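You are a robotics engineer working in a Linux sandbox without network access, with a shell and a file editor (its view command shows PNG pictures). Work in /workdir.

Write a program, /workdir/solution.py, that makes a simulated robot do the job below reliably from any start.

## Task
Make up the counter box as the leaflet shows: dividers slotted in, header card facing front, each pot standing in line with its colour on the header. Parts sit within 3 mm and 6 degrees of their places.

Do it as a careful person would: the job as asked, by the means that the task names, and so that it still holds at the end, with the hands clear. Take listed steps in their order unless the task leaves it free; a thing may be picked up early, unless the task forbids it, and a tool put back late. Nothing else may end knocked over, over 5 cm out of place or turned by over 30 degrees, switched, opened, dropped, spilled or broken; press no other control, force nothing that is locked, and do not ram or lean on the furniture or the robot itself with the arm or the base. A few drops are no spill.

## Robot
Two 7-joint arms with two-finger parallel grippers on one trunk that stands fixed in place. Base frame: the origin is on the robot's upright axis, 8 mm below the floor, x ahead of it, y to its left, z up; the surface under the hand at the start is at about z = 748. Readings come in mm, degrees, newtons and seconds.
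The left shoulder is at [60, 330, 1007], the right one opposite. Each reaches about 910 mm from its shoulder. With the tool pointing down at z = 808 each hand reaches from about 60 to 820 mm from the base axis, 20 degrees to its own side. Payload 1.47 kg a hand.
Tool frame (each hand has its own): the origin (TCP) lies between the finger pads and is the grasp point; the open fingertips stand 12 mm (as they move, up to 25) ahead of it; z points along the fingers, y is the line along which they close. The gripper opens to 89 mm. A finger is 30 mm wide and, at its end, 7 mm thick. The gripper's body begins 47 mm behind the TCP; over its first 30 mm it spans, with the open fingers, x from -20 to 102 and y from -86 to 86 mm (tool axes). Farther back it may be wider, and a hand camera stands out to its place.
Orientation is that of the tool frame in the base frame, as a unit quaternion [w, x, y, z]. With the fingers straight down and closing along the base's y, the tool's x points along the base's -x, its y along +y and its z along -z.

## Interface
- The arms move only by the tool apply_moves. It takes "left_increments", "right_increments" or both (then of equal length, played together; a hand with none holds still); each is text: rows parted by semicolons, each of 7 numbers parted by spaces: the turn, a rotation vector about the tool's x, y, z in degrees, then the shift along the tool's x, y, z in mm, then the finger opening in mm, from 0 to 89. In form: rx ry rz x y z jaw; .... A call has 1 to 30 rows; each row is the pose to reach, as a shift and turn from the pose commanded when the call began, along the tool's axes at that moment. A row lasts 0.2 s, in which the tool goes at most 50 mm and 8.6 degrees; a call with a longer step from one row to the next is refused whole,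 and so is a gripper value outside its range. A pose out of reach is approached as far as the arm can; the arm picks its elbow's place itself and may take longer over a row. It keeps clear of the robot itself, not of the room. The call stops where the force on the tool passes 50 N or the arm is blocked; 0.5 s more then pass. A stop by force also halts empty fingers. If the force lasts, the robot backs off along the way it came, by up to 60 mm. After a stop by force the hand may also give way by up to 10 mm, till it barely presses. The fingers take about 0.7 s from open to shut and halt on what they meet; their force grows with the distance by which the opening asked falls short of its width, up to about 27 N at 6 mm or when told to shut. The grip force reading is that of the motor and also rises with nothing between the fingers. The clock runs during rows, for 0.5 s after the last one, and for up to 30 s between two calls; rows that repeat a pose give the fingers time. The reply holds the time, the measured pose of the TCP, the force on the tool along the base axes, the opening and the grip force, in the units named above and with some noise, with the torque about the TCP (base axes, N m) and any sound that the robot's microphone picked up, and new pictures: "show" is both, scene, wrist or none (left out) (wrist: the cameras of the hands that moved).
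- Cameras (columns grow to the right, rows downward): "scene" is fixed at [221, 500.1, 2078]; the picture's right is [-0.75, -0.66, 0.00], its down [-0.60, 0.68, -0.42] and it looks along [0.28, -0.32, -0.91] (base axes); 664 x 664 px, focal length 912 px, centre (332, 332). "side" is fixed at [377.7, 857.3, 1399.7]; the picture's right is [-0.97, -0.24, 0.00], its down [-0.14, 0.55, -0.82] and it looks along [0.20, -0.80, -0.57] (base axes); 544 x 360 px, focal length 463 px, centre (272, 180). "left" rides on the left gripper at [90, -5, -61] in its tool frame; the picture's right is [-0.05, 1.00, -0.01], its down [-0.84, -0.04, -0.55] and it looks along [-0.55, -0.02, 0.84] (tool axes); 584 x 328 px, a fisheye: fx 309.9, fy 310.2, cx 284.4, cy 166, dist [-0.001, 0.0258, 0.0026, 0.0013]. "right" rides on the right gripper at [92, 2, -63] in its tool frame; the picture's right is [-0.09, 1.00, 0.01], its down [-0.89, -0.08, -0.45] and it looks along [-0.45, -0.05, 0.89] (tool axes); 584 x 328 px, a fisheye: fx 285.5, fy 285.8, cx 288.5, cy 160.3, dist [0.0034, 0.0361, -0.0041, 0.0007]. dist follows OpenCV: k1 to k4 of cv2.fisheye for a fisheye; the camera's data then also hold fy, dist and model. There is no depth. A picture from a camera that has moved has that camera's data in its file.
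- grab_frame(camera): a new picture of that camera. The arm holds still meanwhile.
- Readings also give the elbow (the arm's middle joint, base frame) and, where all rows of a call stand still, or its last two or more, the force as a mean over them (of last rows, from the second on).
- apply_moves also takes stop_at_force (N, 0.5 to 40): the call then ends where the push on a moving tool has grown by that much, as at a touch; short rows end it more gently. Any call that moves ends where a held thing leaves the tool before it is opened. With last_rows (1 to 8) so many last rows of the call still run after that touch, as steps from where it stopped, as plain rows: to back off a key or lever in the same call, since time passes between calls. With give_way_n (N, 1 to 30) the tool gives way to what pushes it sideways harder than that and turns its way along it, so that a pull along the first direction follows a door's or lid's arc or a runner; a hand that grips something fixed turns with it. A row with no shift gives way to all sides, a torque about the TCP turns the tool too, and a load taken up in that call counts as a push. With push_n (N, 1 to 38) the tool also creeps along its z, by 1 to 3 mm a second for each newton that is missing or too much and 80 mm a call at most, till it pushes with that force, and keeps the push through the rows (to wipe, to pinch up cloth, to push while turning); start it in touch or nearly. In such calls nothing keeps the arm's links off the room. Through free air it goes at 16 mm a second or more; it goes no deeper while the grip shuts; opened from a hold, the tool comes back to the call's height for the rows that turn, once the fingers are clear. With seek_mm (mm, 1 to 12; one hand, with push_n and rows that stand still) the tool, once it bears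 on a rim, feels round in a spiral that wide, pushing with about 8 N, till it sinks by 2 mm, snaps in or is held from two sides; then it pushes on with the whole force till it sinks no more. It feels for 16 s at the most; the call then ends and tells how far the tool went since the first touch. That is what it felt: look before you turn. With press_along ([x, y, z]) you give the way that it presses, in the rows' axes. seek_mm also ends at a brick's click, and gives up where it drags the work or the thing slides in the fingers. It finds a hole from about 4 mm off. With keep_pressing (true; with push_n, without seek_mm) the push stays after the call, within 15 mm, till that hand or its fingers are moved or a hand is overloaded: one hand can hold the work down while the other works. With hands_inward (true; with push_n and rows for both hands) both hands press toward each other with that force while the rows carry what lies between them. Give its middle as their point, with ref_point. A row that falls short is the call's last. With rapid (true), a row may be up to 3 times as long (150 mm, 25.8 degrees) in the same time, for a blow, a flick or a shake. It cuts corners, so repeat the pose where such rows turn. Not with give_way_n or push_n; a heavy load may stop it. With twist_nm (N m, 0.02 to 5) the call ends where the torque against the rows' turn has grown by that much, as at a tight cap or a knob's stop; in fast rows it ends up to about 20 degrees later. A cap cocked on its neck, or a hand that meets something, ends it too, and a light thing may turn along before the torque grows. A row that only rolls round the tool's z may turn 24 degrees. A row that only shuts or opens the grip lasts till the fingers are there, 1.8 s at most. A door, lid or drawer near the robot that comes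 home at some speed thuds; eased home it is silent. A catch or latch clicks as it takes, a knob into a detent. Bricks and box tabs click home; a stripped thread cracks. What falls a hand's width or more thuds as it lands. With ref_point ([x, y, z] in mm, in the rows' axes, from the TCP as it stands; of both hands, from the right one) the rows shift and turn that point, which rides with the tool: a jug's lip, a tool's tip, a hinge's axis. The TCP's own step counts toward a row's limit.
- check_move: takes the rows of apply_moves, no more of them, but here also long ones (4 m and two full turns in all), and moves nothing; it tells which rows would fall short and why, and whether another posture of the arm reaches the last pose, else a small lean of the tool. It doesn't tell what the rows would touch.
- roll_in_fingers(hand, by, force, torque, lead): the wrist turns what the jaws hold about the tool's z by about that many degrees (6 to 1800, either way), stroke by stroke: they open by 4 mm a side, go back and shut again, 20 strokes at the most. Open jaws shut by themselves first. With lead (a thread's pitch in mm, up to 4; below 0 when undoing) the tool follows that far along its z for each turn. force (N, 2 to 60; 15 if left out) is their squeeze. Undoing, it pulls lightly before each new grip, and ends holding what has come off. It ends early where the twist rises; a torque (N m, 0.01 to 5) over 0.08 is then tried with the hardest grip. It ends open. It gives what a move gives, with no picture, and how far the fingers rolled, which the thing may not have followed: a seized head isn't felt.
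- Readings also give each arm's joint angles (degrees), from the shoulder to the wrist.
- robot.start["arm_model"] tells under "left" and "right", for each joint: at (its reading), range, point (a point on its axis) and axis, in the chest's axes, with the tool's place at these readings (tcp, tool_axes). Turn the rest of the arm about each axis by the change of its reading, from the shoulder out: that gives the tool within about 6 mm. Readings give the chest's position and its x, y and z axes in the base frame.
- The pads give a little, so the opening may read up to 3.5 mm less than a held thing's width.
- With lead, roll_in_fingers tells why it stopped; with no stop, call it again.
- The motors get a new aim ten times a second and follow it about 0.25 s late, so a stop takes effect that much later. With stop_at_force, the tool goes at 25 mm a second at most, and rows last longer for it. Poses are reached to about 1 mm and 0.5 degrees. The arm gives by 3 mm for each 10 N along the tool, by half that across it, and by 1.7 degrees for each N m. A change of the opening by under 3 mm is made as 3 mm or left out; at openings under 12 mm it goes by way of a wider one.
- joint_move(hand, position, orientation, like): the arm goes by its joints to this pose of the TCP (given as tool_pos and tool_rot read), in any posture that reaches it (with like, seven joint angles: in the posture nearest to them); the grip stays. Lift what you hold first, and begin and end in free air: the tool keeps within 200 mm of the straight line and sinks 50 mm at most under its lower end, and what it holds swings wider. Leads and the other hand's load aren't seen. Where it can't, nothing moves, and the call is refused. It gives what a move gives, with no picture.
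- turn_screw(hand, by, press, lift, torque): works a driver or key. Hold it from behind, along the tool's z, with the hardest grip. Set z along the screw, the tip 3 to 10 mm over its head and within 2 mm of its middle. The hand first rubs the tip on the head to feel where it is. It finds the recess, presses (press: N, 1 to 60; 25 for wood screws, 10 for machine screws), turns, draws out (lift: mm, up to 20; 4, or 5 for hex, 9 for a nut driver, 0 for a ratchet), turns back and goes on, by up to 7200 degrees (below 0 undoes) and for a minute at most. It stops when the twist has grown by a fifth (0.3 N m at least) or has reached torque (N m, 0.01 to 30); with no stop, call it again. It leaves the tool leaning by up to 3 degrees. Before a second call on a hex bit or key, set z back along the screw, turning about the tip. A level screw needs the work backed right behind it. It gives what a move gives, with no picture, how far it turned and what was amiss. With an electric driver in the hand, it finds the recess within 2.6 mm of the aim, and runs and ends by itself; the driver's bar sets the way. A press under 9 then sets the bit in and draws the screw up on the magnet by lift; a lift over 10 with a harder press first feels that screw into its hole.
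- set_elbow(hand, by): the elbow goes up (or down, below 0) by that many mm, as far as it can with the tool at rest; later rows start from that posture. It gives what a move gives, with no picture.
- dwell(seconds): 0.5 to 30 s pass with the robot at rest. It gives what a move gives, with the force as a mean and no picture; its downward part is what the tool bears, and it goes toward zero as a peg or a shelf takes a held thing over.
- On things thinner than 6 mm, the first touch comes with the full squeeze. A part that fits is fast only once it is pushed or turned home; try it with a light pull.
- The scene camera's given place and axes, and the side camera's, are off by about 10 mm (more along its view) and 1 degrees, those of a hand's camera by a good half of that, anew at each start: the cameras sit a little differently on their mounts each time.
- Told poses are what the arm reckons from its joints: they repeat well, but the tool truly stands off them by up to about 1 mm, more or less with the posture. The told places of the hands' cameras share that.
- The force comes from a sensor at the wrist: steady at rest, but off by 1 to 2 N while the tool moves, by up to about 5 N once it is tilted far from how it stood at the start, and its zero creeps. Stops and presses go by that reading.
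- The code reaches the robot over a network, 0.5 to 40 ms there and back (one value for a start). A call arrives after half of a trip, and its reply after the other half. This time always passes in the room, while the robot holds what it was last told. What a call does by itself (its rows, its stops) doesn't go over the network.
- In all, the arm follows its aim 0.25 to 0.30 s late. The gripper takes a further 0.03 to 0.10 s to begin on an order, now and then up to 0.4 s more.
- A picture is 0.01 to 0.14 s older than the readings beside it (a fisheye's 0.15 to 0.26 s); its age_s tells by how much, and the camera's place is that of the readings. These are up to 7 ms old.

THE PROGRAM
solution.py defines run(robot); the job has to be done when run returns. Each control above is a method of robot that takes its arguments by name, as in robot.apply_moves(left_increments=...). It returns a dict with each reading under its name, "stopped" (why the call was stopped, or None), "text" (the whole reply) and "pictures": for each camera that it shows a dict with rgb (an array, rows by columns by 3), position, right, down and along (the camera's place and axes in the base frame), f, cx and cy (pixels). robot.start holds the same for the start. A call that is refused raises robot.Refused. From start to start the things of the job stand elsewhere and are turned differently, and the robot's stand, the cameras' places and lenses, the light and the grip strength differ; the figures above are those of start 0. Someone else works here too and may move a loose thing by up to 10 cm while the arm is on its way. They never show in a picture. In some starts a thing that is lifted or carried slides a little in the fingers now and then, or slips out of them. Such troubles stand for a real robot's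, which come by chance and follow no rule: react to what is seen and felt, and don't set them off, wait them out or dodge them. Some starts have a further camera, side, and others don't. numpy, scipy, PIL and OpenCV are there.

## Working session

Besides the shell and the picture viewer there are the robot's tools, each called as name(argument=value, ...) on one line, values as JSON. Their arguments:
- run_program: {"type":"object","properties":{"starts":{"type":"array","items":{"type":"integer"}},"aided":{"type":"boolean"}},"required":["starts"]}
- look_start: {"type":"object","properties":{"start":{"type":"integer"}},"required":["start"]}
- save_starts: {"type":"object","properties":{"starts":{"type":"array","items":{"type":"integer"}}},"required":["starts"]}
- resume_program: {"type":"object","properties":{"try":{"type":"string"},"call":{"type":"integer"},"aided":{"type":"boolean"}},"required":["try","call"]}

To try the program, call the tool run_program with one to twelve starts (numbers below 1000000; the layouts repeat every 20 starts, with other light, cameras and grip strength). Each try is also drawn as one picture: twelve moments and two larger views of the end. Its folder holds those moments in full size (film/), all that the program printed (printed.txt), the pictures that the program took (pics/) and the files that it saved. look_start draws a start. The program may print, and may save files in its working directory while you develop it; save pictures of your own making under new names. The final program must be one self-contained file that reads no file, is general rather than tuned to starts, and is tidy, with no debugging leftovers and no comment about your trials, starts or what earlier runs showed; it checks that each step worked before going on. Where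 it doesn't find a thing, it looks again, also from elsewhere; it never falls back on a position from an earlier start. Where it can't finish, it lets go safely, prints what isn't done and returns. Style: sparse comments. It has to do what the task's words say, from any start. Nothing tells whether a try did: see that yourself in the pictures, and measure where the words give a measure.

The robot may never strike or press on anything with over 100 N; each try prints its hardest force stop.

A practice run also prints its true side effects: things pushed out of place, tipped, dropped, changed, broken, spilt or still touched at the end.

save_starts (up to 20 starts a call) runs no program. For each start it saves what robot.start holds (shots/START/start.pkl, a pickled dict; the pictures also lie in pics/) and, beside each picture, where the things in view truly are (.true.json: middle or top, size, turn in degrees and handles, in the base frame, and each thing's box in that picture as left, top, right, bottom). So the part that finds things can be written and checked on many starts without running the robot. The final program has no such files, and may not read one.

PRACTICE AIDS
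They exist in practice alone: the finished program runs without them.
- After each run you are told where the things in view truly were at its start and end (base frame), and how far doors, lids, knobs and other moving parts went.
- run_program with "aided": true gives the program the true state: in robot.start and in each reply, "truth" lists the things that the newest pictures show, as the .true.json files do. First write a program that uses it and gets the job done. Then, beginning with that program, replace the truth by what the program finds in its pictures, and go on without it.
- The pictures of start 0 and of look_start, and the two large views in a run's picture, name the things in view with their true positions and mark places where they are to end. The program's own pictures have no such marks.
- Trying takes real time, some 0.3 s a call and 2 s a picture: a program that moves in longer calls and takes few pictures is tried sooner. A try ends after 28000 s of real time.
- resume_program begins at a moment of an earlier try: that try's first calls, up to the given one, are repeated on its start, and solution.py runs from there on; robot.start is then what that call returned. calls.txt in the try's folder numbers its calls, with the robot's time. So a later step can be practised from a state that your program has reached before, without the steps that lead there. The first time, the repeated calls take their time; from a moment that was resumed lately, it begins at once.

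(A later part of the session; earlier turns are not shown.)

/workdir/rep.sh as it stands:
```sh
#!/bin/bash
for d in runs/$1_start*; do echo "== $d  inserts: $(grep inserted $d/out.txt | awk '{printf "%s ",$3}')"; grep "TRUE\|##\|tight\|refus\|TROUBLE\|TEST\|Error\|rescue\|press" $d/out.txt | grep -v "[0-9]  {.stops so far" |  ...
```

```bash
cd /workdir && ./rep.sh 027 150
```

```text
== runs/027_start140  inserts: 0.2 22.3 1.3 0.1 
TEST drop short divider 3 18
TROUBLE test drop
TRUE new short divider [ 720. -108.  787.] yaw 180.0 tilt 0 [768.0, 806.0] in box [ 123. -184.  -10.]
rescue: card at [ 719. -108.  787.] 0 0
rescue plan right tips [-36.   0.  23.] z [ 0.25 -0.   -0.97] (0, 16, 3)
TRUE hold short divider [0.9 0.2 0.1] tilt 41
pressed -1.1 r t 329.0 F [-0.6, -0.2, 6.0] gap 0.0 slack 39 [49, 55, -7, 62, -12, 49, 58] 
TEST drop short divider 5 17
TROUBLE test drop
TRUE new short divider [706. -91. 763.] yaw -177.0 tilt 126 [748.0, 777.0] in box [ 108. -168.  -34.]
swing refused it found no way there; nothing moved
rescue: card at [706. -91. 762.] 3 126
rescue plan left tips [-0.  6. 21.] z [ 0.14 -0.35 -0.93] (15, 50, 38.0)
TROUBLE the fingers missed the short divider
TRUE new short divider [708. -74. 752.] yaw -176.0 tilt 90 [748.0, 755.0] in box [ 108. -151.  -45.]
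swing refused it found no way there; nothing moved
rescue: card at [708. -73. 753.] 4 91
rescue drag right [713.56 -67.24 781.53] [ 0.17  0.19 -0.97] [40.21 30.52  0.  ] 8
TRUE new short divider [733. -65. 750.] yaw -176.0 tilt 90 [748.0, 751.0] in box [ 133. -140.  -47.]
rescue: card at [733. -64. 751.] 3 88
rescue drag right [741.64 -63.87 779.28] [ 0.26  0.02 -0.97] [13.14 14.81  0.  ] 3
TRUE new short divider [744. -52. 750.] yaw -177.0 tilt 90 [748.0, 751.0] in box [ 143. -126.  -47.]
rescue: card at [744. -52. 750.] 3 89
rescue plan right tips [-30.   1.  19.] z [ 0.17  0.01 -0.98] (0, 50, 38.0)
TRUE hold short divider [1.1 2.3 1.2] tilt 60
TRUE hold short divider [-0.2 -0.8 -2.5] tilt 0
TEST drop short divider 4 17
TROUBLE test drop
TRUE new short divider [ 705. -138.  770.] yaw 179.0 tilt 90 [768.0, 771.0] in box [ 110. -215.  -27.]
rescue: card at [ 705. -138.  770.] 0 91
rescue plan right tips [-30.   9.  19.] z [-0.02 -0.02 -1.  ] (0, 50, 38.0)
TRUE hold short divider [ 0.7  0.2 -0. ] tilt 59
TRUE hold short divider [ 3.  -0.9  1.8] tilt 1
== runs/027_start148  inserts: -0.2 -0.4 -0.1 18.5 
TEST drop short divider 5 19
TROUBLE test drop
TRUE new short divider [ 723. -194.  750.] yaw 170.0 tilt 90 [746.0, 753.0] in box [ 123. -154.  -45.]
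rescue: card at [ 723. -195.  751.] 169 90
rescue plan right tips [30. -6. 19.] z [ 0.12 -0.03 -0.99] (0, 50, 38.0)
TRUE hold short divider [-0.1 -3.5  0.4] tilt 60
TEST drop short divider 4 18
TROUBLE test drop
TRUE new short divider [ 723. -240.  768.] yaw -8.0 tilt 90 [766.0, 769.0] in box [ 127. -200.  -27.]
rescue: card at [ 723. -240.  768.] 172 88
rescue plan right tips [30. -9. 19.] z [-0.01  0.03 -1.  ] (0, 50, 38.0)
TROUBLE the fingers missed the short divider
TRUE new short divider [ 720. -254.  768.] yaw -6.0 tilt 90 [766.0, 769.0] in box [ 125. -214.  -27.]
rescue: card at [ 720. -254.  769.] 174 90
rescue plan right tips [15. -9. 19.] z [-0.01  0.   -1.  ] (0, 50, 38.0)
TRUE hold short divider [-1.  -0.2  0.7] tilt 61
TEST drop short divider 3 17
TROUBLE test drop
rescue: card at [ 732. -330.  772.] 172 178
rescue plan right tips [36.  0. 15.] z [ 0.25 -0.   -0.97] (0, 16, 3)
TRUE hold short divider [-0.5  0.8  0.3] tilt 90
pressed -0.6 r t 845.5 F [-2.8, -0.5, 8.6] gap 0.0 slack 104 [20, 38, 7, 88, -5, 53, 35] 
== runs/027_start150  inserts: -0.0 -0.9 0.4 0.1 
TEST drop short divider 5 18
TROUBLE test drop
TRUE new short divider [ 688. -293.  757.] yaw -161.0 tilt 64 [748.0, 767.0] in box [  99. -141.  -40.]
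rescue: card at [ 688. -293.  757.] 18 63
rescue plan red pot [ 612. -341.  777.] axis [0. 0. 1.] right 1.2 slant 0 jaw 58 tips [ 0.  0. 21.] z [ 0.  0. -1.] rest 1.0
pic 44 rescue r call 193 t 283.6 [-1, 24, 0, 107, 0, 48, -45]
TRUE new red [495. -67. 777.] yaw -125.0 tilt 0 [748.0, 806.0] in box [-129.   50.  -20.]
rescue: card at [ 688. -293.  757.] 19 63
rescue push right [ 756.27 -268.26  775.6 ] [-37.88 -12.84   0.  ]
TRUE new short divider [ 650. -308.  752.] yaw -158.0 tilt 84 [748.0, 757.0] in box [  64. -162.  -45.]
TRUE new short divider [ 708. -453.  773.] yaw -177.0 tilt 0 [754.0, 792.0] in box [ 145. -295.  -24.]
swing refused it found no way there; nothing moved
rescue: card at [ 650. -308.  752.] 22 83
rescue plan right tips [-45.   4.  19.] z [-0.04  0.11 -0.99] (0, 50, 38.0)
## call 272 416.8 row 5 (right hand): the held thing left the tool
TROUBLE the short divider slipped out of the fingers
TRUE new short divider [ 604. -223.  796.] yaw -164.0 tilt 97 [779.0, 813.0] in box [  4. -86.  -1.]
rescue: card at [ 604. -223.  796.] 16 96
rescue plan right tips [30.  9. 19.] z [ 0.27 -0.04 -0.96] (0, 50, 38.0)
TRUE hold short divider [-0.2  0.3  0.2] tilt 64
## call 355 547.1  {'left hand out of reach, approached as far as the arm can': 'row 14 (row 14: joint 6, 7 at its end (1 is at the sho
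TROUBLE the left arm was stopped on its way: left hand out of reach, approached as far as the arm can
TRUE hold short divider [-0.2  0.4  0.1] tilt 64
## call 363 568.9  {'left hand out of reach, approached as far as the arm can': 'row 14 (row 14: joint 6, 7 at its end (1 is at the sho
TROUBLE the left arm was stopped on its way: left hand out of reach, approached as far as the arm can
TRUE hold short divider [-0.3  0.4  0.2] tilt 64
TRUE hold short divider [-0.3  0.4  0.2] tilt 65
## call 371 587.9  {'left hand out of reach, approached as far as the arm can': 'row 14 (row 14: joint 6, 7 at its end (1 is at the sho
TROUBLE the left arm was stopped on its way: left hand out of reach, approached as far as the arm can
TRUE hold short divider [-0.   0.5 -0.2] tilt 65
## call 379 606.4  {'left hand out of reach, approached as far as the arm can': 'row 14 (row 14: joint 6, 7 at its end (1 is at the sho
TROUBLE the left arm was stopped on its way: left hand out of reach, approached as far as the arm can
TRUE hold short divider [-0.   0.5 -0.1] tilt 65
TEST drop short divider 5 17
TROUBLE test drop
TRUE new short divider [ 695. -330.  769.] yaw -179.0 tilt 90 [768.0, 771.0] in box [ 112. -176.  -28.]
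rescue: card at [ 695. -330.  769.] 1 91
rescue plan right tips [-15.   9.  19.] z [-0.01 -0.03 -1.  ] (0, 50, 38.0)
TRUE hold short divider [ 0.7 -0.1  0.6] tilt 29
TRUE hold short divider [ 0.7  0.4 -0.3] tilt 29
TEST drop short divider 4 16
TROUBLE test drop
TRUE new short divider [ 688. -353.  769.] yaw -180.0 tilt 90 [768.0, 771.0] in box [ 109. -200.  -28.]
rescue: card at [ 689. -353.  769.] 0 92
rescue plan right tips [-30.   6.  19.] z [ 0.17 -0.04 -0.98] (0, 50, 38.0)
TRUE hold short divider [ 0.4  0.2 -0.2] tilt 28
TRUE hold short divider [-2.7 -0.5  1. ] tilt 0
== runs/027_start151  inserts: 0.3 -1.9 
pressed -1.0 r t 124.9 F [-3.0, -1.7, 7.8] gap 0.0 slack 102 [13, 40, 14, 87, -11, 52, -53] 
pressed -1.1 r t 131.6 F [-2.3, -1.3, 6.8] gap 0.0 slack 42 [24, 54, 14, 64, -13, 62, -46] 
TEST drop short divider 3 18
TROUBLE test drop
TRUE new short divider [ 731. -238.  761.] yaw -169.0 tilt 77 [756.0, 767.0] in box [ 119. -210.  -25.]
TRUE new short divider [ 734. -258.  762.] yaw -169.0 tilt 3 [743.0, 781.0] in box [ 124. -230.  -24.]
rescue: card at [ 730. -238.  762.] 11 76
rescue plan right tips [-30.  -8.  17.] z [-0.01  0.01 -1.  ] (15, 50, 38.0)
TRUE hold short divider [-0.5 -2.7 -2.4] tilt 62
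TRUE new short divider [499.   0. 928.] yaw -87.0 tilt 18 [895.0, 960.0] in box [-133.    6.  142.]
TRUE new short divider [ 737. -291.  762.] yaw -170.0 tilt 0 [743.0, 781.0] in box [ 130. -262.  -24.]
TRUE new short divider [ 742. -327.  762.] yaw -170.0 tilt 0 [743.0, 781.0] in box [ 138. -298.  -24.]
TRUE hold short divider [-0.2 -1.8 -2. ] tilt 59
TRUE hold short divider [ 0.  -1.  -1.6] tilt 58
tight way left 4.337336717710959 [np.float64(4.1), np.float64(3.3), np.float64(0.9), np.float64(0.7), np.float64(1.0), np.float64(0.8), np.float
## call 203 311.8  {'left hand out of reach, approached as far as the arm can': 'row 25 (row 25: the arm is stretched; short by 4.0 mm 
TROUBLE the left arm was stopped on its way: left hand out of reach, approached as far as the arm can
TROUBLE the short divider slipped out of the fingers
swing refused it found no way there; nothing moved
TRUE new short divider [470. -12. 741.] yaw -63.0 tilt 90 [740.0, 743.0] in box [-161.   -9.  -45.]
TRUE new short divider [453.  14. 738.] yaw -88.0 tilt 90 [737.0, 740.0] in box [-180.   16.  -48.]
rescue: card at [469. -12. 742.] 117 86
rescue plan left tips [30.  9. 19.] z [-0.06 -0.01 -1.  ] (0, 50, 38.0)
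TRUE hold short divider [-2.2 -3.2  0.2] tilt 29
TROUBLE the fingers missed the short divider
TROUBLE the short divider was not found again
== runs/027_start152  inserts: -0.1 0.3 -1.3 -0.3 
TEST drop short divider 4 18
TROUBLE test drop
TRUE new short divider [ 708. -154.  749.] yaw -158.0 tilt 89 [746.0, 753.0] in box [ 110. -144.  -47.]
rescue: card at [ 708. -154.  750.] 21 89
rescue drag right [ 715.3  -150.71  777.74] [ 0.24  0.09 -0.97] [34.04 28.31  0.  ] 7
TRUE new short divider [ 732. -141.  747.] yaw -159.0 tilt 90 [746.0, 749.0] in box [ 134. -132.  -49.]
rescue: card at [ 732. -141.  748.] 21 89
rescue plan right tips [30. -2. 19.] z [ 0.32  0.12 -0.94] (0, 50, 38.0)
TRUE hold short divider [0.3 2.8 0.1] tilt 64
TEST drop short divider 5 17
TROUBLE test drop
TRUE new short divider [ 710. -166.  759.] yaw -169.0 tilt 121 [746.0, 772.0] in box [ 111. -156.  -37.]
rescue: card at [ 709. -166.  758.] 11 121
rescue plan red pot [ 620. -209.  776.] axis [0. 0. 1.] right 0.9 slant 0 jaw 58 tips [ 0.  0. 21.] z [ 0.  0. -1.] rest 0.7
pic 77 rescue r call 361 t 546.7 [10, 28, 1, 101, 0, 50, 12]
TRUE new red [465. -18. 775.] yaw -43.0 tilt 0 [746.0, 804.0] in box [-128.    0.  -21.]
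rescue: card at [ 709. -166.  759.] 11 121
rescue plan left tips [-41.   3.  -0.] z [ 0.8   0.13 -0.59] (30, 26, 3)
TRUE hold short divider [  3.3   0.1 -16.3] tilt 50
TRUE new short divider [ 747. -290.  771.] yaw -176.0 tilt 0 [752.0, 790.0] in box [ 144. -282.  -25.]
TRUE new short divider [ 749. -326.  771.] yaw -176.0 tilt 0 [752.0, 790.0] in box [ 144. -318.  -25.]
TRUE new short divider [483.   4. 921.] yaw 59.0 tilt 50 [867.0, 976.0] in box [-110.   22.  125.]
TEST drop short divider 5 17
TROUBLE test drop
TRUE new short divider [ 702. -230.  767.] yaw -176.0 tilt 90 [766.0, 769.0] in box [ 101. -220.  -29.]
rescue: card at [ 701. -230.  768.] 4 90
rescue plan right tips [-30.   9.  19.] z [-0.01  0.   -1.  ] (0, 50, 38.0)
TRUE hold short divider [-0.4  1.1  0.6] tilt 30
TRUE hold short divider [ 0.3  0.1 -1.5] tilt 3
== runs/027_start153  inserts: -0.1 17.7 18.4 0.4 
TEST drop short divider 3 20
TROUBLE test drop
rescue: card at [ 727. -391.  766.] 173 178
rescue plan right tips [36.  0. 15.] z [ 0.27 -0.01 -0.96] (0, 16, 3)
TRUE hold short divider [ 0.3 -0.8 -0.4] tilt 90
TRUE hold short divider [ 1.  -0.2 -0.3] tilt 41
TRUE hold short divider [ 0.1 -0.2  0.2] tilt 41
TRUE hold short divider [ 1.  -0.2 -0.3] tilt 41
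pressed -0.5 r t 348.2 F [-1.8, -1.4, 8.3] gap 0.0 slack 85 [16, 43, 12, 82, -10, 55, 39] 
TEST drop short divider 3 19
TROUBLE test drop
rescue: card at [ 724. -427.  766.] 174 180
rescue plan right tips [36.  0. 15.] z [ 0.25 -0.03 -0.97] (0, 16, 3)
TRUE hold short divider [-0.3 -0.3  0.1] tilt 90
TRUE hold short divider [-1.3 -0.3  0.1] tilt 90
pressed -0.3 r t 551.7 F [-1.4, -0.4, 7.0] gap 0.0 slack 113 [14, 37, 8, 91, -7, 51, 33] 
TEST drop short divider 4 19
TROUBLE test drop
TRUE new short divider [ 706. -404.  762.] yaw 175.0 tilt 90 [760.0, 763.0] in box [ 119. -260.  -27.]
rescue: card at [ 705. -404.  763.] 175 91
rescue plan right tips [30. -9. 19.] z [-0.01 -0.01 -1.  ] (0, 50, 38.0)
TRUE hold short divider [-1.6 -1.1 -0.8] tilt 29
TRUE hold short divider [-0.8 -1.6 -0.5] tilt 29
TRUE hold short divider [-1.6 -1.1 -0.8] tilt 29
== runs/027_start154  inserts: 0.6 -0.1 -0.4 16.7 
TRUE hold long divider [-1.  -0.2 -3.9] tilt 1
pressed -0.4 r t 128.6 F [-0.4, 0.1, 1.0] gap 0.0 slack 159 [0, 28, 9, 105, -6, 47, -67] row 5 (right hand): the force on the tool chang
pressed -0.6 r t 135.5 F [-0.4, 0.2, 1.3] gap 0.0 slack 119 [8, 35, 10, 93, -8, 51, -56] row 5 (right hand): the force on the tool chang
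TEST drop short divider 3 19
TROUBLE test drop
TRUE new short divider [ 739. -422.  759.] yaw 158.0 tilt 133 [745.0, 773.0] in box [ 154. -190.  -35.]
rescue: card at [ 739. -422.  759.] 158 133
rescue plan right tips [55. -1.  7.] z [ 0.34  0.17 -0.92] (-30, 26, 3)
TRUE hold short divider [-1.8  3.7 -2.8] tilt 72
TRUE new short divider [ 716. -488.  770.] yaw 158.0 tilt 0 [751.0, 789.0] in box [ 144. -260.  -24.]
TRUE new short divider [ 703. -521.  770.] yaw 158.0 tilt 0 [751.0, 789.0] in box [ 138. -295.  -24.]
TRUE new short divider [ 689. -554.  770.] yaw 158.0 tilt 0 [751.0, 789.0] in box [ 131. -330.  -24.]
TRUE hold short divider [-2.2  2.8 -3.1] tilt 72
TEST drop short divider 3 18
TROUBLE test drop
TRUE new short divider [ 714. -443.  767.] yaw 160.0 tilt 90 [765.0, 768.0] in box [ 133. -216.  -27.]
rescue: card at [ 714. -442.  767.] 160 90
rescue plan right tips [30. -9. 19.] z [-0.02 -0.   -1.  ] (0, 50, 38.0)
TRUE hold short divider [-0.7  0.5  0.5] tilt 30
TRUE hold short divider [0.2 0.  0.7] tilt 30
TRUE hold short divider [-0.7  0.5  0.5] tilt 30
TEST drop short divider 3 17
TROUBLE test drop
rescue: card at [ 702. -518.  770.] 159 1
rescue plan right tips [36. -0. 23.] z [ 0.26 -0.07 -0.96] (0, 16, 3)
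TRUE hold short divider [-0.6 -0.1  1. ] tilt 42
pressed -0.4 r t 777.3 F [-1.8, -0.2, 7.9] gap 0.0 slack 153 [7, 29, 3, 103, -1, 47, 22] 
== runs/027_start155  inserts: 0.8 5.3 1.5 1.1 
TEST drop short divider 4 18
TROUBLE test drop
TRUE new short divider [ 726. -173.  763.] yaw -180.0 tilt 24 [744.0, 783.0] in box [ 111. -144.  -29.]
rescue: card at [ 726. -173.  764.] -180 24
rescue plan right tips [-18.  -0.  23.] z [ 0.23 -0.39 -0.89] (0, 16, 3)
TRUE hold short divider [-0.2  0.3 -1.1] tilt 30
pressed -0.2 r t 317.1 F [-2.7, -1.5, 7.6] gap 0.0 slack 37 [39, 54, -9, 61, 8, 64, 33] 
TEST drop short divider 5 17
TROUBLE test drop
TRUE new short divider [ 723. -193.  758.] yaw 180.0 tilt 127 [744.0, 773.0] in box [ 109. -164.  -34.]
rescue: card at [ 723. -193.  757.] 179 127
rescue plan right tips [ 0. -6. 21.] z [ 0.12 -0.36 -0.92] (-15, 50, 38.0)
TROUBLE the fingers missed the short divider
TRUE new short divider [ 726. -182.  747.] yaw -177.0 tilt 90 [744.0, 750.0] in box [ 112. -153.  -45.]
rescue: card at [ 727. -181.  747.] -178 85
rescue drag right [ 734.76 -180.73  776.03] [ 0.26  0.01 -0.97] [26.76 29.19  0.  ] 6
TRUE new short divider [ 748. -160.  745.] yaw -177.0 tilt 90 [744.0, 747.0] in box [ 132. -129.  -47.]
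rescue: card at [ 748. -160.  745.] -177 90
rescue plan right tips [30.  4. 19.] z [-0. -0. -1.] (0, 50, 38.0)
TRUE hold short divider [-0.2  2.6  0.3] tilt 60
TRUE hold short divider [-0.7  3.1  1.1] tilt 60
TEST drop short divider 5 16
TROUBLE test drop
TRUE new short divider [ 704. -233.  765.] yaw 179.0 tilt 90 [764.0, 767.0] in box [  93. -205.  -27.]
rescue: card at [ 704. -233.  766.] 179 90
rescue plan right tips [30. -9. 19.] z [-0. -0. -1.] (0, 50, 38.0)
TRUE hold short divider [-0.1 -0.  -0. ] tilt 30
TRUE new red [ 646. -222.  773.] yaw 114.0 tilt 0 [744.0, 802.0] in box [  34. -198.  -19.]
TRUE hold short divider [-0.1 -0.  -0. ] tilt 30
```

```bash
cd /workdir && grep -v "^   pic" runs/027_start151/out.txt | cut -c1-220 | head -80; echo; grep -n "" runs/027_start151/out.txt | sed -n '70,135p' | cut -c1-160
```

```text
calibrated left 5 [630.53 -18.27 785.58] -5.23 [-3.13  3.6   0.78  0.12  0.07 -0.13]
calibrated right 5 [631.05 -17.89 785.86] -5.19 [-1.71  6.76 10.5   0.32  0.01 -0.56]
      rack header card 0.98 0.64
      rack short divider 0.94 0.57
      rack long divider 0.96 0.52
   plan long divider right 2.6 off -80.0 lean 20.0 tip 0 0 [46, 48, 48, 47]
      rack long divider 0.99 0.52
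   plan long divider right 2.6 off -80.0 lean 20.0 tip 0 0 [46, 47, 47, 47]
      hover 0.52 [ 0.   -1.37  0.  ] 0.2
   drawn r t 99.8 F [-0.1, -0.1, -0.3] gap 2.7 slack 45 [6, 55, 16, 66, 3, 48, -57] 
      lock right (74, array([ 0.36, -0.35, -0.78]), array([-0.26,  0.21,  0.03]))
      lock left (117, array([-1.31,  0.29, -0.98]), array([0.31, 0.35, 0.06]))
      measure 1 0.24 [-0.12  0.   -0.67] [ 0.   -0.04  0.  ]
   inserted 0 0.3 r t 116.2 F [-3.3, -1.5, 7.1] gap 2.7 slack 152 [-4, 37, 24, 103, 7, 34, -76] 
      lock left (119, array([-1.02, -0.19, -0.94]), array([ 0.19,  0.34, -0.14]))
      seated 0.42 [ 0.02 -0.    3.13] 1.9
   pressed -1.0 r t 124.9 F [-3.0, -1.7, 7.8] gap 0.0 slack 102 [13, 40, 14, 87, -11, 52, -53] 
   pressed -1.1 r t 131.6 F [-2.3, -1.3, 6.8] gap 0.0 slack 42 [24, 54, 14, 64, -13, 62, -46] 
   plan short divider right 1.2 off -23.0 lean 15.0 tip 0 0 [138, 140, 140, 140]
      rack short divider 0.97 0.56
   plan short divider right 1.2 off -23.0 lean 15.0 tip 0 0 [138, 140, 140, 139]
      hover 0.56 [ 0.  -0.5  0. ] 0.1
   drawn r t 153.3 F [0.0, -0.1, -0.3] gap 2.7 slack 138 [9, 34, 0, 99, 0, 31, -2] 
TEST drop short divider 3 18
TROUBLE test drop
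   TRUE new short divider [ 731. -238.  761.] yaw -169.0 tilt 77 [756.0, 767.0] in box [ 119. -210.  -25.]
   TRUE new short divider [ 734. -258.  762.] yaw -169.0 tilt 3 [743.0, 781.0] in box [ 124. -230.  -24.]
      rack header card 0.99 0.63
      rack short divider 0.95 0.52
      card short divider [ 730. -238.  762.] 76 0.15 0.15
      card short divider [ 733. -255.  752.] 4 0.09 0.09
      card short divider [ 740. -293.  762.] 176 -0.04 -0.04
      card short divider [665.  -4. 766.] 71 0.07 -0.02
      ways [ 33.7 -15.7 -15.7  33.7]
   rescue: card at [ 730. -238.  762.] 11 76
   rescue plan right tips [-30.  -8.  17.] z [-0.01  0.01 -1.  ] (15, 50, 38.0)
      hover [0.49 0.33 0.04]
   gripped r t 280.1 F [0.4, -1.4, 3.8] gap 39.9 slack 76 [5, 47, 2, 79, -1, 53, -2] 
   lifted r t 282.5 F [0.2, -0.3, -0.1] gap 39.9 slack 73 [5, 43, 2, 77, 0, 58, -2] 
   show plan right z [ 0.19  0.26 -0.95] yaw 92 card up [ 0.9  -0.06  0.43] 12
   showing r t 287.0 F [0.0, -0.3, -0.4] gap 39.7 slack 255 [8, 0, 25, 128, 11, 35, -66] 
   TRUE hold short divider [-0.5 -2.7 -2.4] tilt 62
   TRUE new short divider [499.   0. 928.] yaw -87.0 tilt 18 [895.0, 960.0] in box [-133.    6.  142.]
   TRUE new short divider [ 737. -291.  762.] yaw -170.0 tilt 0 [743.0, 781.0] in box [ 130. -262.  -24.]
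   TRUE new short divider [ 742. -327.  762.] yaw -170.0 tilt 0 [743.0, 781.0] in box [ 138. -298.  -24.]
   TRUE hold short divider [-0.2 -1.8 -2. ] tilt 59
   TRUE hold short divider [ 0.  -1.  -1.6] tilt 58
      measure 2.5 0.13 [ 0.15 -1.57 -2.33] [-6.39  0.3  -0.19]
      ways [70.7 53.5 53.5 70.7]
      tight way left 4.337336717710959 [np.float64(4.1), np.float64(3.3), np.float64(0.9), np.float64(0.7), np.float64(1.0), np.float64(0.8), np.float64(0.9)]
   ## call 203 apply_moves 311.8  {'left hand out of reach, approached as far as the arm can': 'row 25 (row 25: the arm is stretched; short by 4.0 mm and 9.0 degrees)', 'heard': 'thud'}
TROUBLE the left arm was stopped on its way: left hand out of reach, approached as far as the arm can
   show plan right z [-0.06  0.26 -0.96] yaw 123 card up [0.81 0.4  0.43] 4
TROUBLE the short divider slipped out of the fingers
   swing refused it found no way there; nothing moved
   TRUE new short divider [470. -12. 741.] yaw -63.0 tilt 90 [740.0, 743.0] in box [-161.   -9.  -45.]
   TRUE new short divider [453.  14. 738.] yaw -88.0 tilt 90 [737.0, 740.0] in box [-180.   16.  -48.]
      rack header card 0.99 0.64
      rack short divider 0.92 0.43
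      card short divider [469. -12. 742.] 86 0.26 0.26
      ways [441.4 354.  354.  441.4]
   rescue: card at [469. -12. 742.] 117 86
   rescue plan left tips [30.  9. 19.] z [-0.06 -0.01 -1.  ] (0, 50, 38.0)
      hover [-0.57  0.25 -1.97]
   grasp short 7.7 l t 431.8 F [0.0, 0.5, 1.1] gap 49.6 slack 218 [33, 25, 5, 120, -3, 34, -22] stopped in row 3 (left hand): the force on the tool changed by as much
   gripped l t 433.9 F [0.4, 0.2, -0.1] gap 38.0 slack 220 [33, 25, 5, 120, -3, 34, -22] 
   lifted l t 436.2 F [0.3, 0.2, -0.3] gap 38.0 slack 216 [32, 19, 5, 119, -2, 40, -22] 
   show plan left z [-0.44 -0.75 -0.49] yaw -30 card up [-0.25 -0.43  0.87] 20
   showing l t 439.4 F [-0.2, 1.6, -0.1] gap 38.0 slack 196 [4, 19, 9, 110, 54, 80, -41] 
   TRUE hold short divider [-2.2 -3.2  0.2] tilt 29
   TRUE hold short divider [-2.2 -3.2  0.2] tilt 29
   TRUE hold short divider [-2.2 -3.2  0.2] tilt 29
      measure 2.5 0.27 [-2.52 -2.91 -0.07] [ 0.44  0.21 -0.68]
      ways [130.1 106.9 106.9 130.1]
   taken over r t 466.4 F [-0.1, -0.2, 0.2] gap 2.7 slack 232 [1, 4, 25, 121, 39, 44, -153] 
      lock right (124, array([ 0.7 , -0.09, -0.07]), array([-0.12, -0.05, -0.03]))
      lock left (80, array([-0.99,  0.17, -1.32]), array([ 0.16,  0.22, -0.1 ]))
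      measure 1 0.12 [0.46 0.   1.42] [0.  0.3 0. ]
   inserted 0 -1.9 r t 496.6 F [-0.7, -0.4, 2.9] gap 2.7 slack 95 [45, 45, -9, 85, -5, 38, 48] 
      lock left (102, array([-1.07,  0.48, -1.36]), array([ 0.25,  0.21, -0.15]))

70:   pic 40 views_round r call 185 t 256.7 [-49, 40, 44, 105, 44, 41, -114]
71:      card short divider [ 730. -238.  762.] 76 0.15 0.15
72:      card short divider [ 733. -255.  752.] 4 0.09 0.09
73:      card short divider [ 740. -293.  762.] 176 -0.04 -0.04
74:      card short divider [665.  -4. 766.] 71 0.07 -0.02
75:      ways [ 33.7 -15.7 -15.7  33.7]
76:   rescue: card at [ 730. -238.  762.] 11 76
77:   pickup cost 6.909923584861744
78:   rescue plan right tips [-30.  -8.  17.] z [-0.01  0.01 -1.  ] (15, 50, 38.0)
79:   pic 41 pick_up r call 189 t 270.3 [5, 43, 2, 77, 0, 59, -2]
80:      hover [0.49 0.33 0.04]
81:   gripped r t 280.1 F [0.4, -1.4, 3.8] gap 39.9 slack 76 [5, 47, 2, 79, -1, 53, -2] 
82:   lifted r t 282.5 F [0.2, -0.3, -0.1] gap 39.9 slack 73 [5, 43, 2, 77, 0, 58, -2] 
83:   show plan right z [ 0.19  0.26 -0.95] yaw 92 card up [ 0.9  -0.06  0.43] 12
84:   showing r t 287.0 F [0.0, -0.3, -0.4] gap 39.7 slack 255 [8, 0, 25, 128, 11, 35, -66] 
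85:   pic 42 inspect l call 197 t 293.7 [0, 22, 5, 94, 47, 92, -124]
86:   TRUE hold short divider [-0.5 -2.7 -2.4] tilt 62
87:   TRUE new short divider [499.   0. 928.] yaw -87.0 tilt 18 [895.0, 960.0] in box [-133.    6.  142.]
88:   TRUE new short divider [ 737. -291.  762.] yaw -170.0 tilt 0 [743.0, 781.0] in box [ 130. -262.  -24.]
89:   TRUE new short divider [ 742. -327.  762.] yaw -170.0 tilt 0 [743.0, 781.0] in box [ 138. -298.  -24.]
90:   pic 43 inspect l call 200 t 302.4 [-15, -16, 20, 131, 55, 63, 79]
91:   TRUE hold short divider [-0.2 -1.8 -2. ] tilt 59
92:   pic 44 inspect l call 202 t 304.7 [-10, 25, 22, 81, 31, 90, 67]
93:   TRUE hold short divider [ 0.  -1.  -1.6] tilt 58
94:      measure 2.5 0.13 [ 0.15 -1.57 -2.33] [-6.39  0.3  -0.19]
95:      ways [70.7 53.5 53.5 70.7]
96:      tight way left 4.337336717710959 [np.float64(4.1), np.float64(3.3), np.float64(0.9), np.float64(0.7), np.float64(1.0), np.float64(0.8), np.float64(0.9)
97:   ## call 203 apply_moves 311.8  {'left hand out of reach, approached as far as the arm can': 'row 25 (row 25: the arm is stretched; short by 4.0 mm and 9.0
98:TROUBLE the left arm was stopped on its way: left hand out of reach, approached as far as the arm can
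99:   show plan right z [-0.06  0.26 -0.96] yaw 123 card up [0.81 0.4  0.43] 4
100:TROUBLE the short divider slipped out of the fingers
101:   swing refused it found no way there; nothing moved
102:   pic 45 views_round r call 210 t 324.2 [63, 41, -9, 78, -50, 78, 118]
103:   TRUE new short divider [470. -12. 741.] yaw -63.0 tilt 90 [740.0, 743.0] in box [-161.   -9.  -45.]
104:   TRUE new short divider [453.  14. 738.] yaw -88.0 tilt 90 [737.0, 740.0] in box [-180.   16.  -48.]
105:   pic 46 views_round r call 214 t 328.6 [10, 11, 22, 115, -22, 28, 31]
106:   pic 47 views_round r call 217 t 333.5 [-26, 19, 33, 118, 64, 47, -120]
107:   pic 48 overview r call 221 t 339.7 [26, 8, -15, 122, -55, 3, 60]
108:   pic 49 overview r call 224 t 343.1 [-41, -8, 41, 133, 16, 15, -12]
109:   pic 50 overview r call 227 t 346.1 [13, -30, 0, 146, -7, 36, 14]
110:   pic 51 views_round l call 232 t 353.1 [-23, 19, 34, 117, 64, 45, -118]
111:   pic 52 views_round l call 236 t 358.6 [25, 13, 10, 110, -17, 31, 29]
112:   pic 53 views_round l call 239 t 362.0 [81, 54, -38, 68, -25, 73, 105]
113:   pic 54 overview l call 243 t 366.1 [26, 14, -6, 113, -49, 10, 59]
114:   pic 55 overview l call 246 t 369.0 [3, 3, 1, 121, -7, 18, 9]
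115:   pic 56 overview l call 249 t 371.4 [16, -20, 0, 137, -8, 37, 17]
116:      rack header card 0.99 0.64
117:      rack short divider 0.92 0.43
118:   pic 57 views_round l call 252 t 381.5 [56, 5, -47, 142, 82, 55, -138]
119:   pic 58 views_round l call 256 t 387.5 [51, -4, -9, 141, -28, 19, 44]
120:   pic 59 views_round l call 260 t 392.1 [78, 31, -9, 102, -48, 74, 132]
121:   pic 60 views_round r call 266 t 402.5 [78, 30, -10, 104, -49, 74, 133]
122:   pic 61 views_round r call 270 t 407.1 [67, -4, -27, 142, -33, 17, 46]
123:   pic 62 views_round r call 274 t 413.2 [61, 8, -52, 141, 85, 59, -139]
124:      card short divider [469. -12. 742.] 86 0.26 0.26
125:      ways [441.4 354.  354.  441.4]
126:   rescue: card at [469. -12. 742.] 117 86
127:   pickup cost 3.111324144779445
128:   rescue plan left tips [30.  9. 19.] z [-0.06 -0.01 -1.  ] (0, 50, 38.0)
129:   pic 63 pick_up l call 280 t 427.7 [31, 22, 6, 116, 0, 44, -26]
130:      hover [-0.57  0.25 -1.97]
131:   grasp short 7.7 l t 431.8 F [0.0, 0.5, 1.1] gap 49.6 slack 218 [33, 25, 5, 120, -3, 34, -22] stopped in row 3 (left hand): the force on the tool changed 
132:   gripped l t 433.9 F [0.4, 0.2, -0.1] gap 38.0 slack 220 [33, 25, 5, 120, -3, 34, -22] 
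133:   lifted l t 436.2 F [0.3, 0.2, -0.3] gap 38.0 slack 216 [32, 19, 5, 119, -2, 40, -22] 
134:   show plan left z [-0.44 -0.75 -0.49] yaw -30 card up [-0.25 -0.43  0.87] 20
135:   showing l t 439.4 F [-0.2, 1.6, -0.1] gap 38.0 slack 196 [4, 19, 9, 110, 54, 80, -41] 
```

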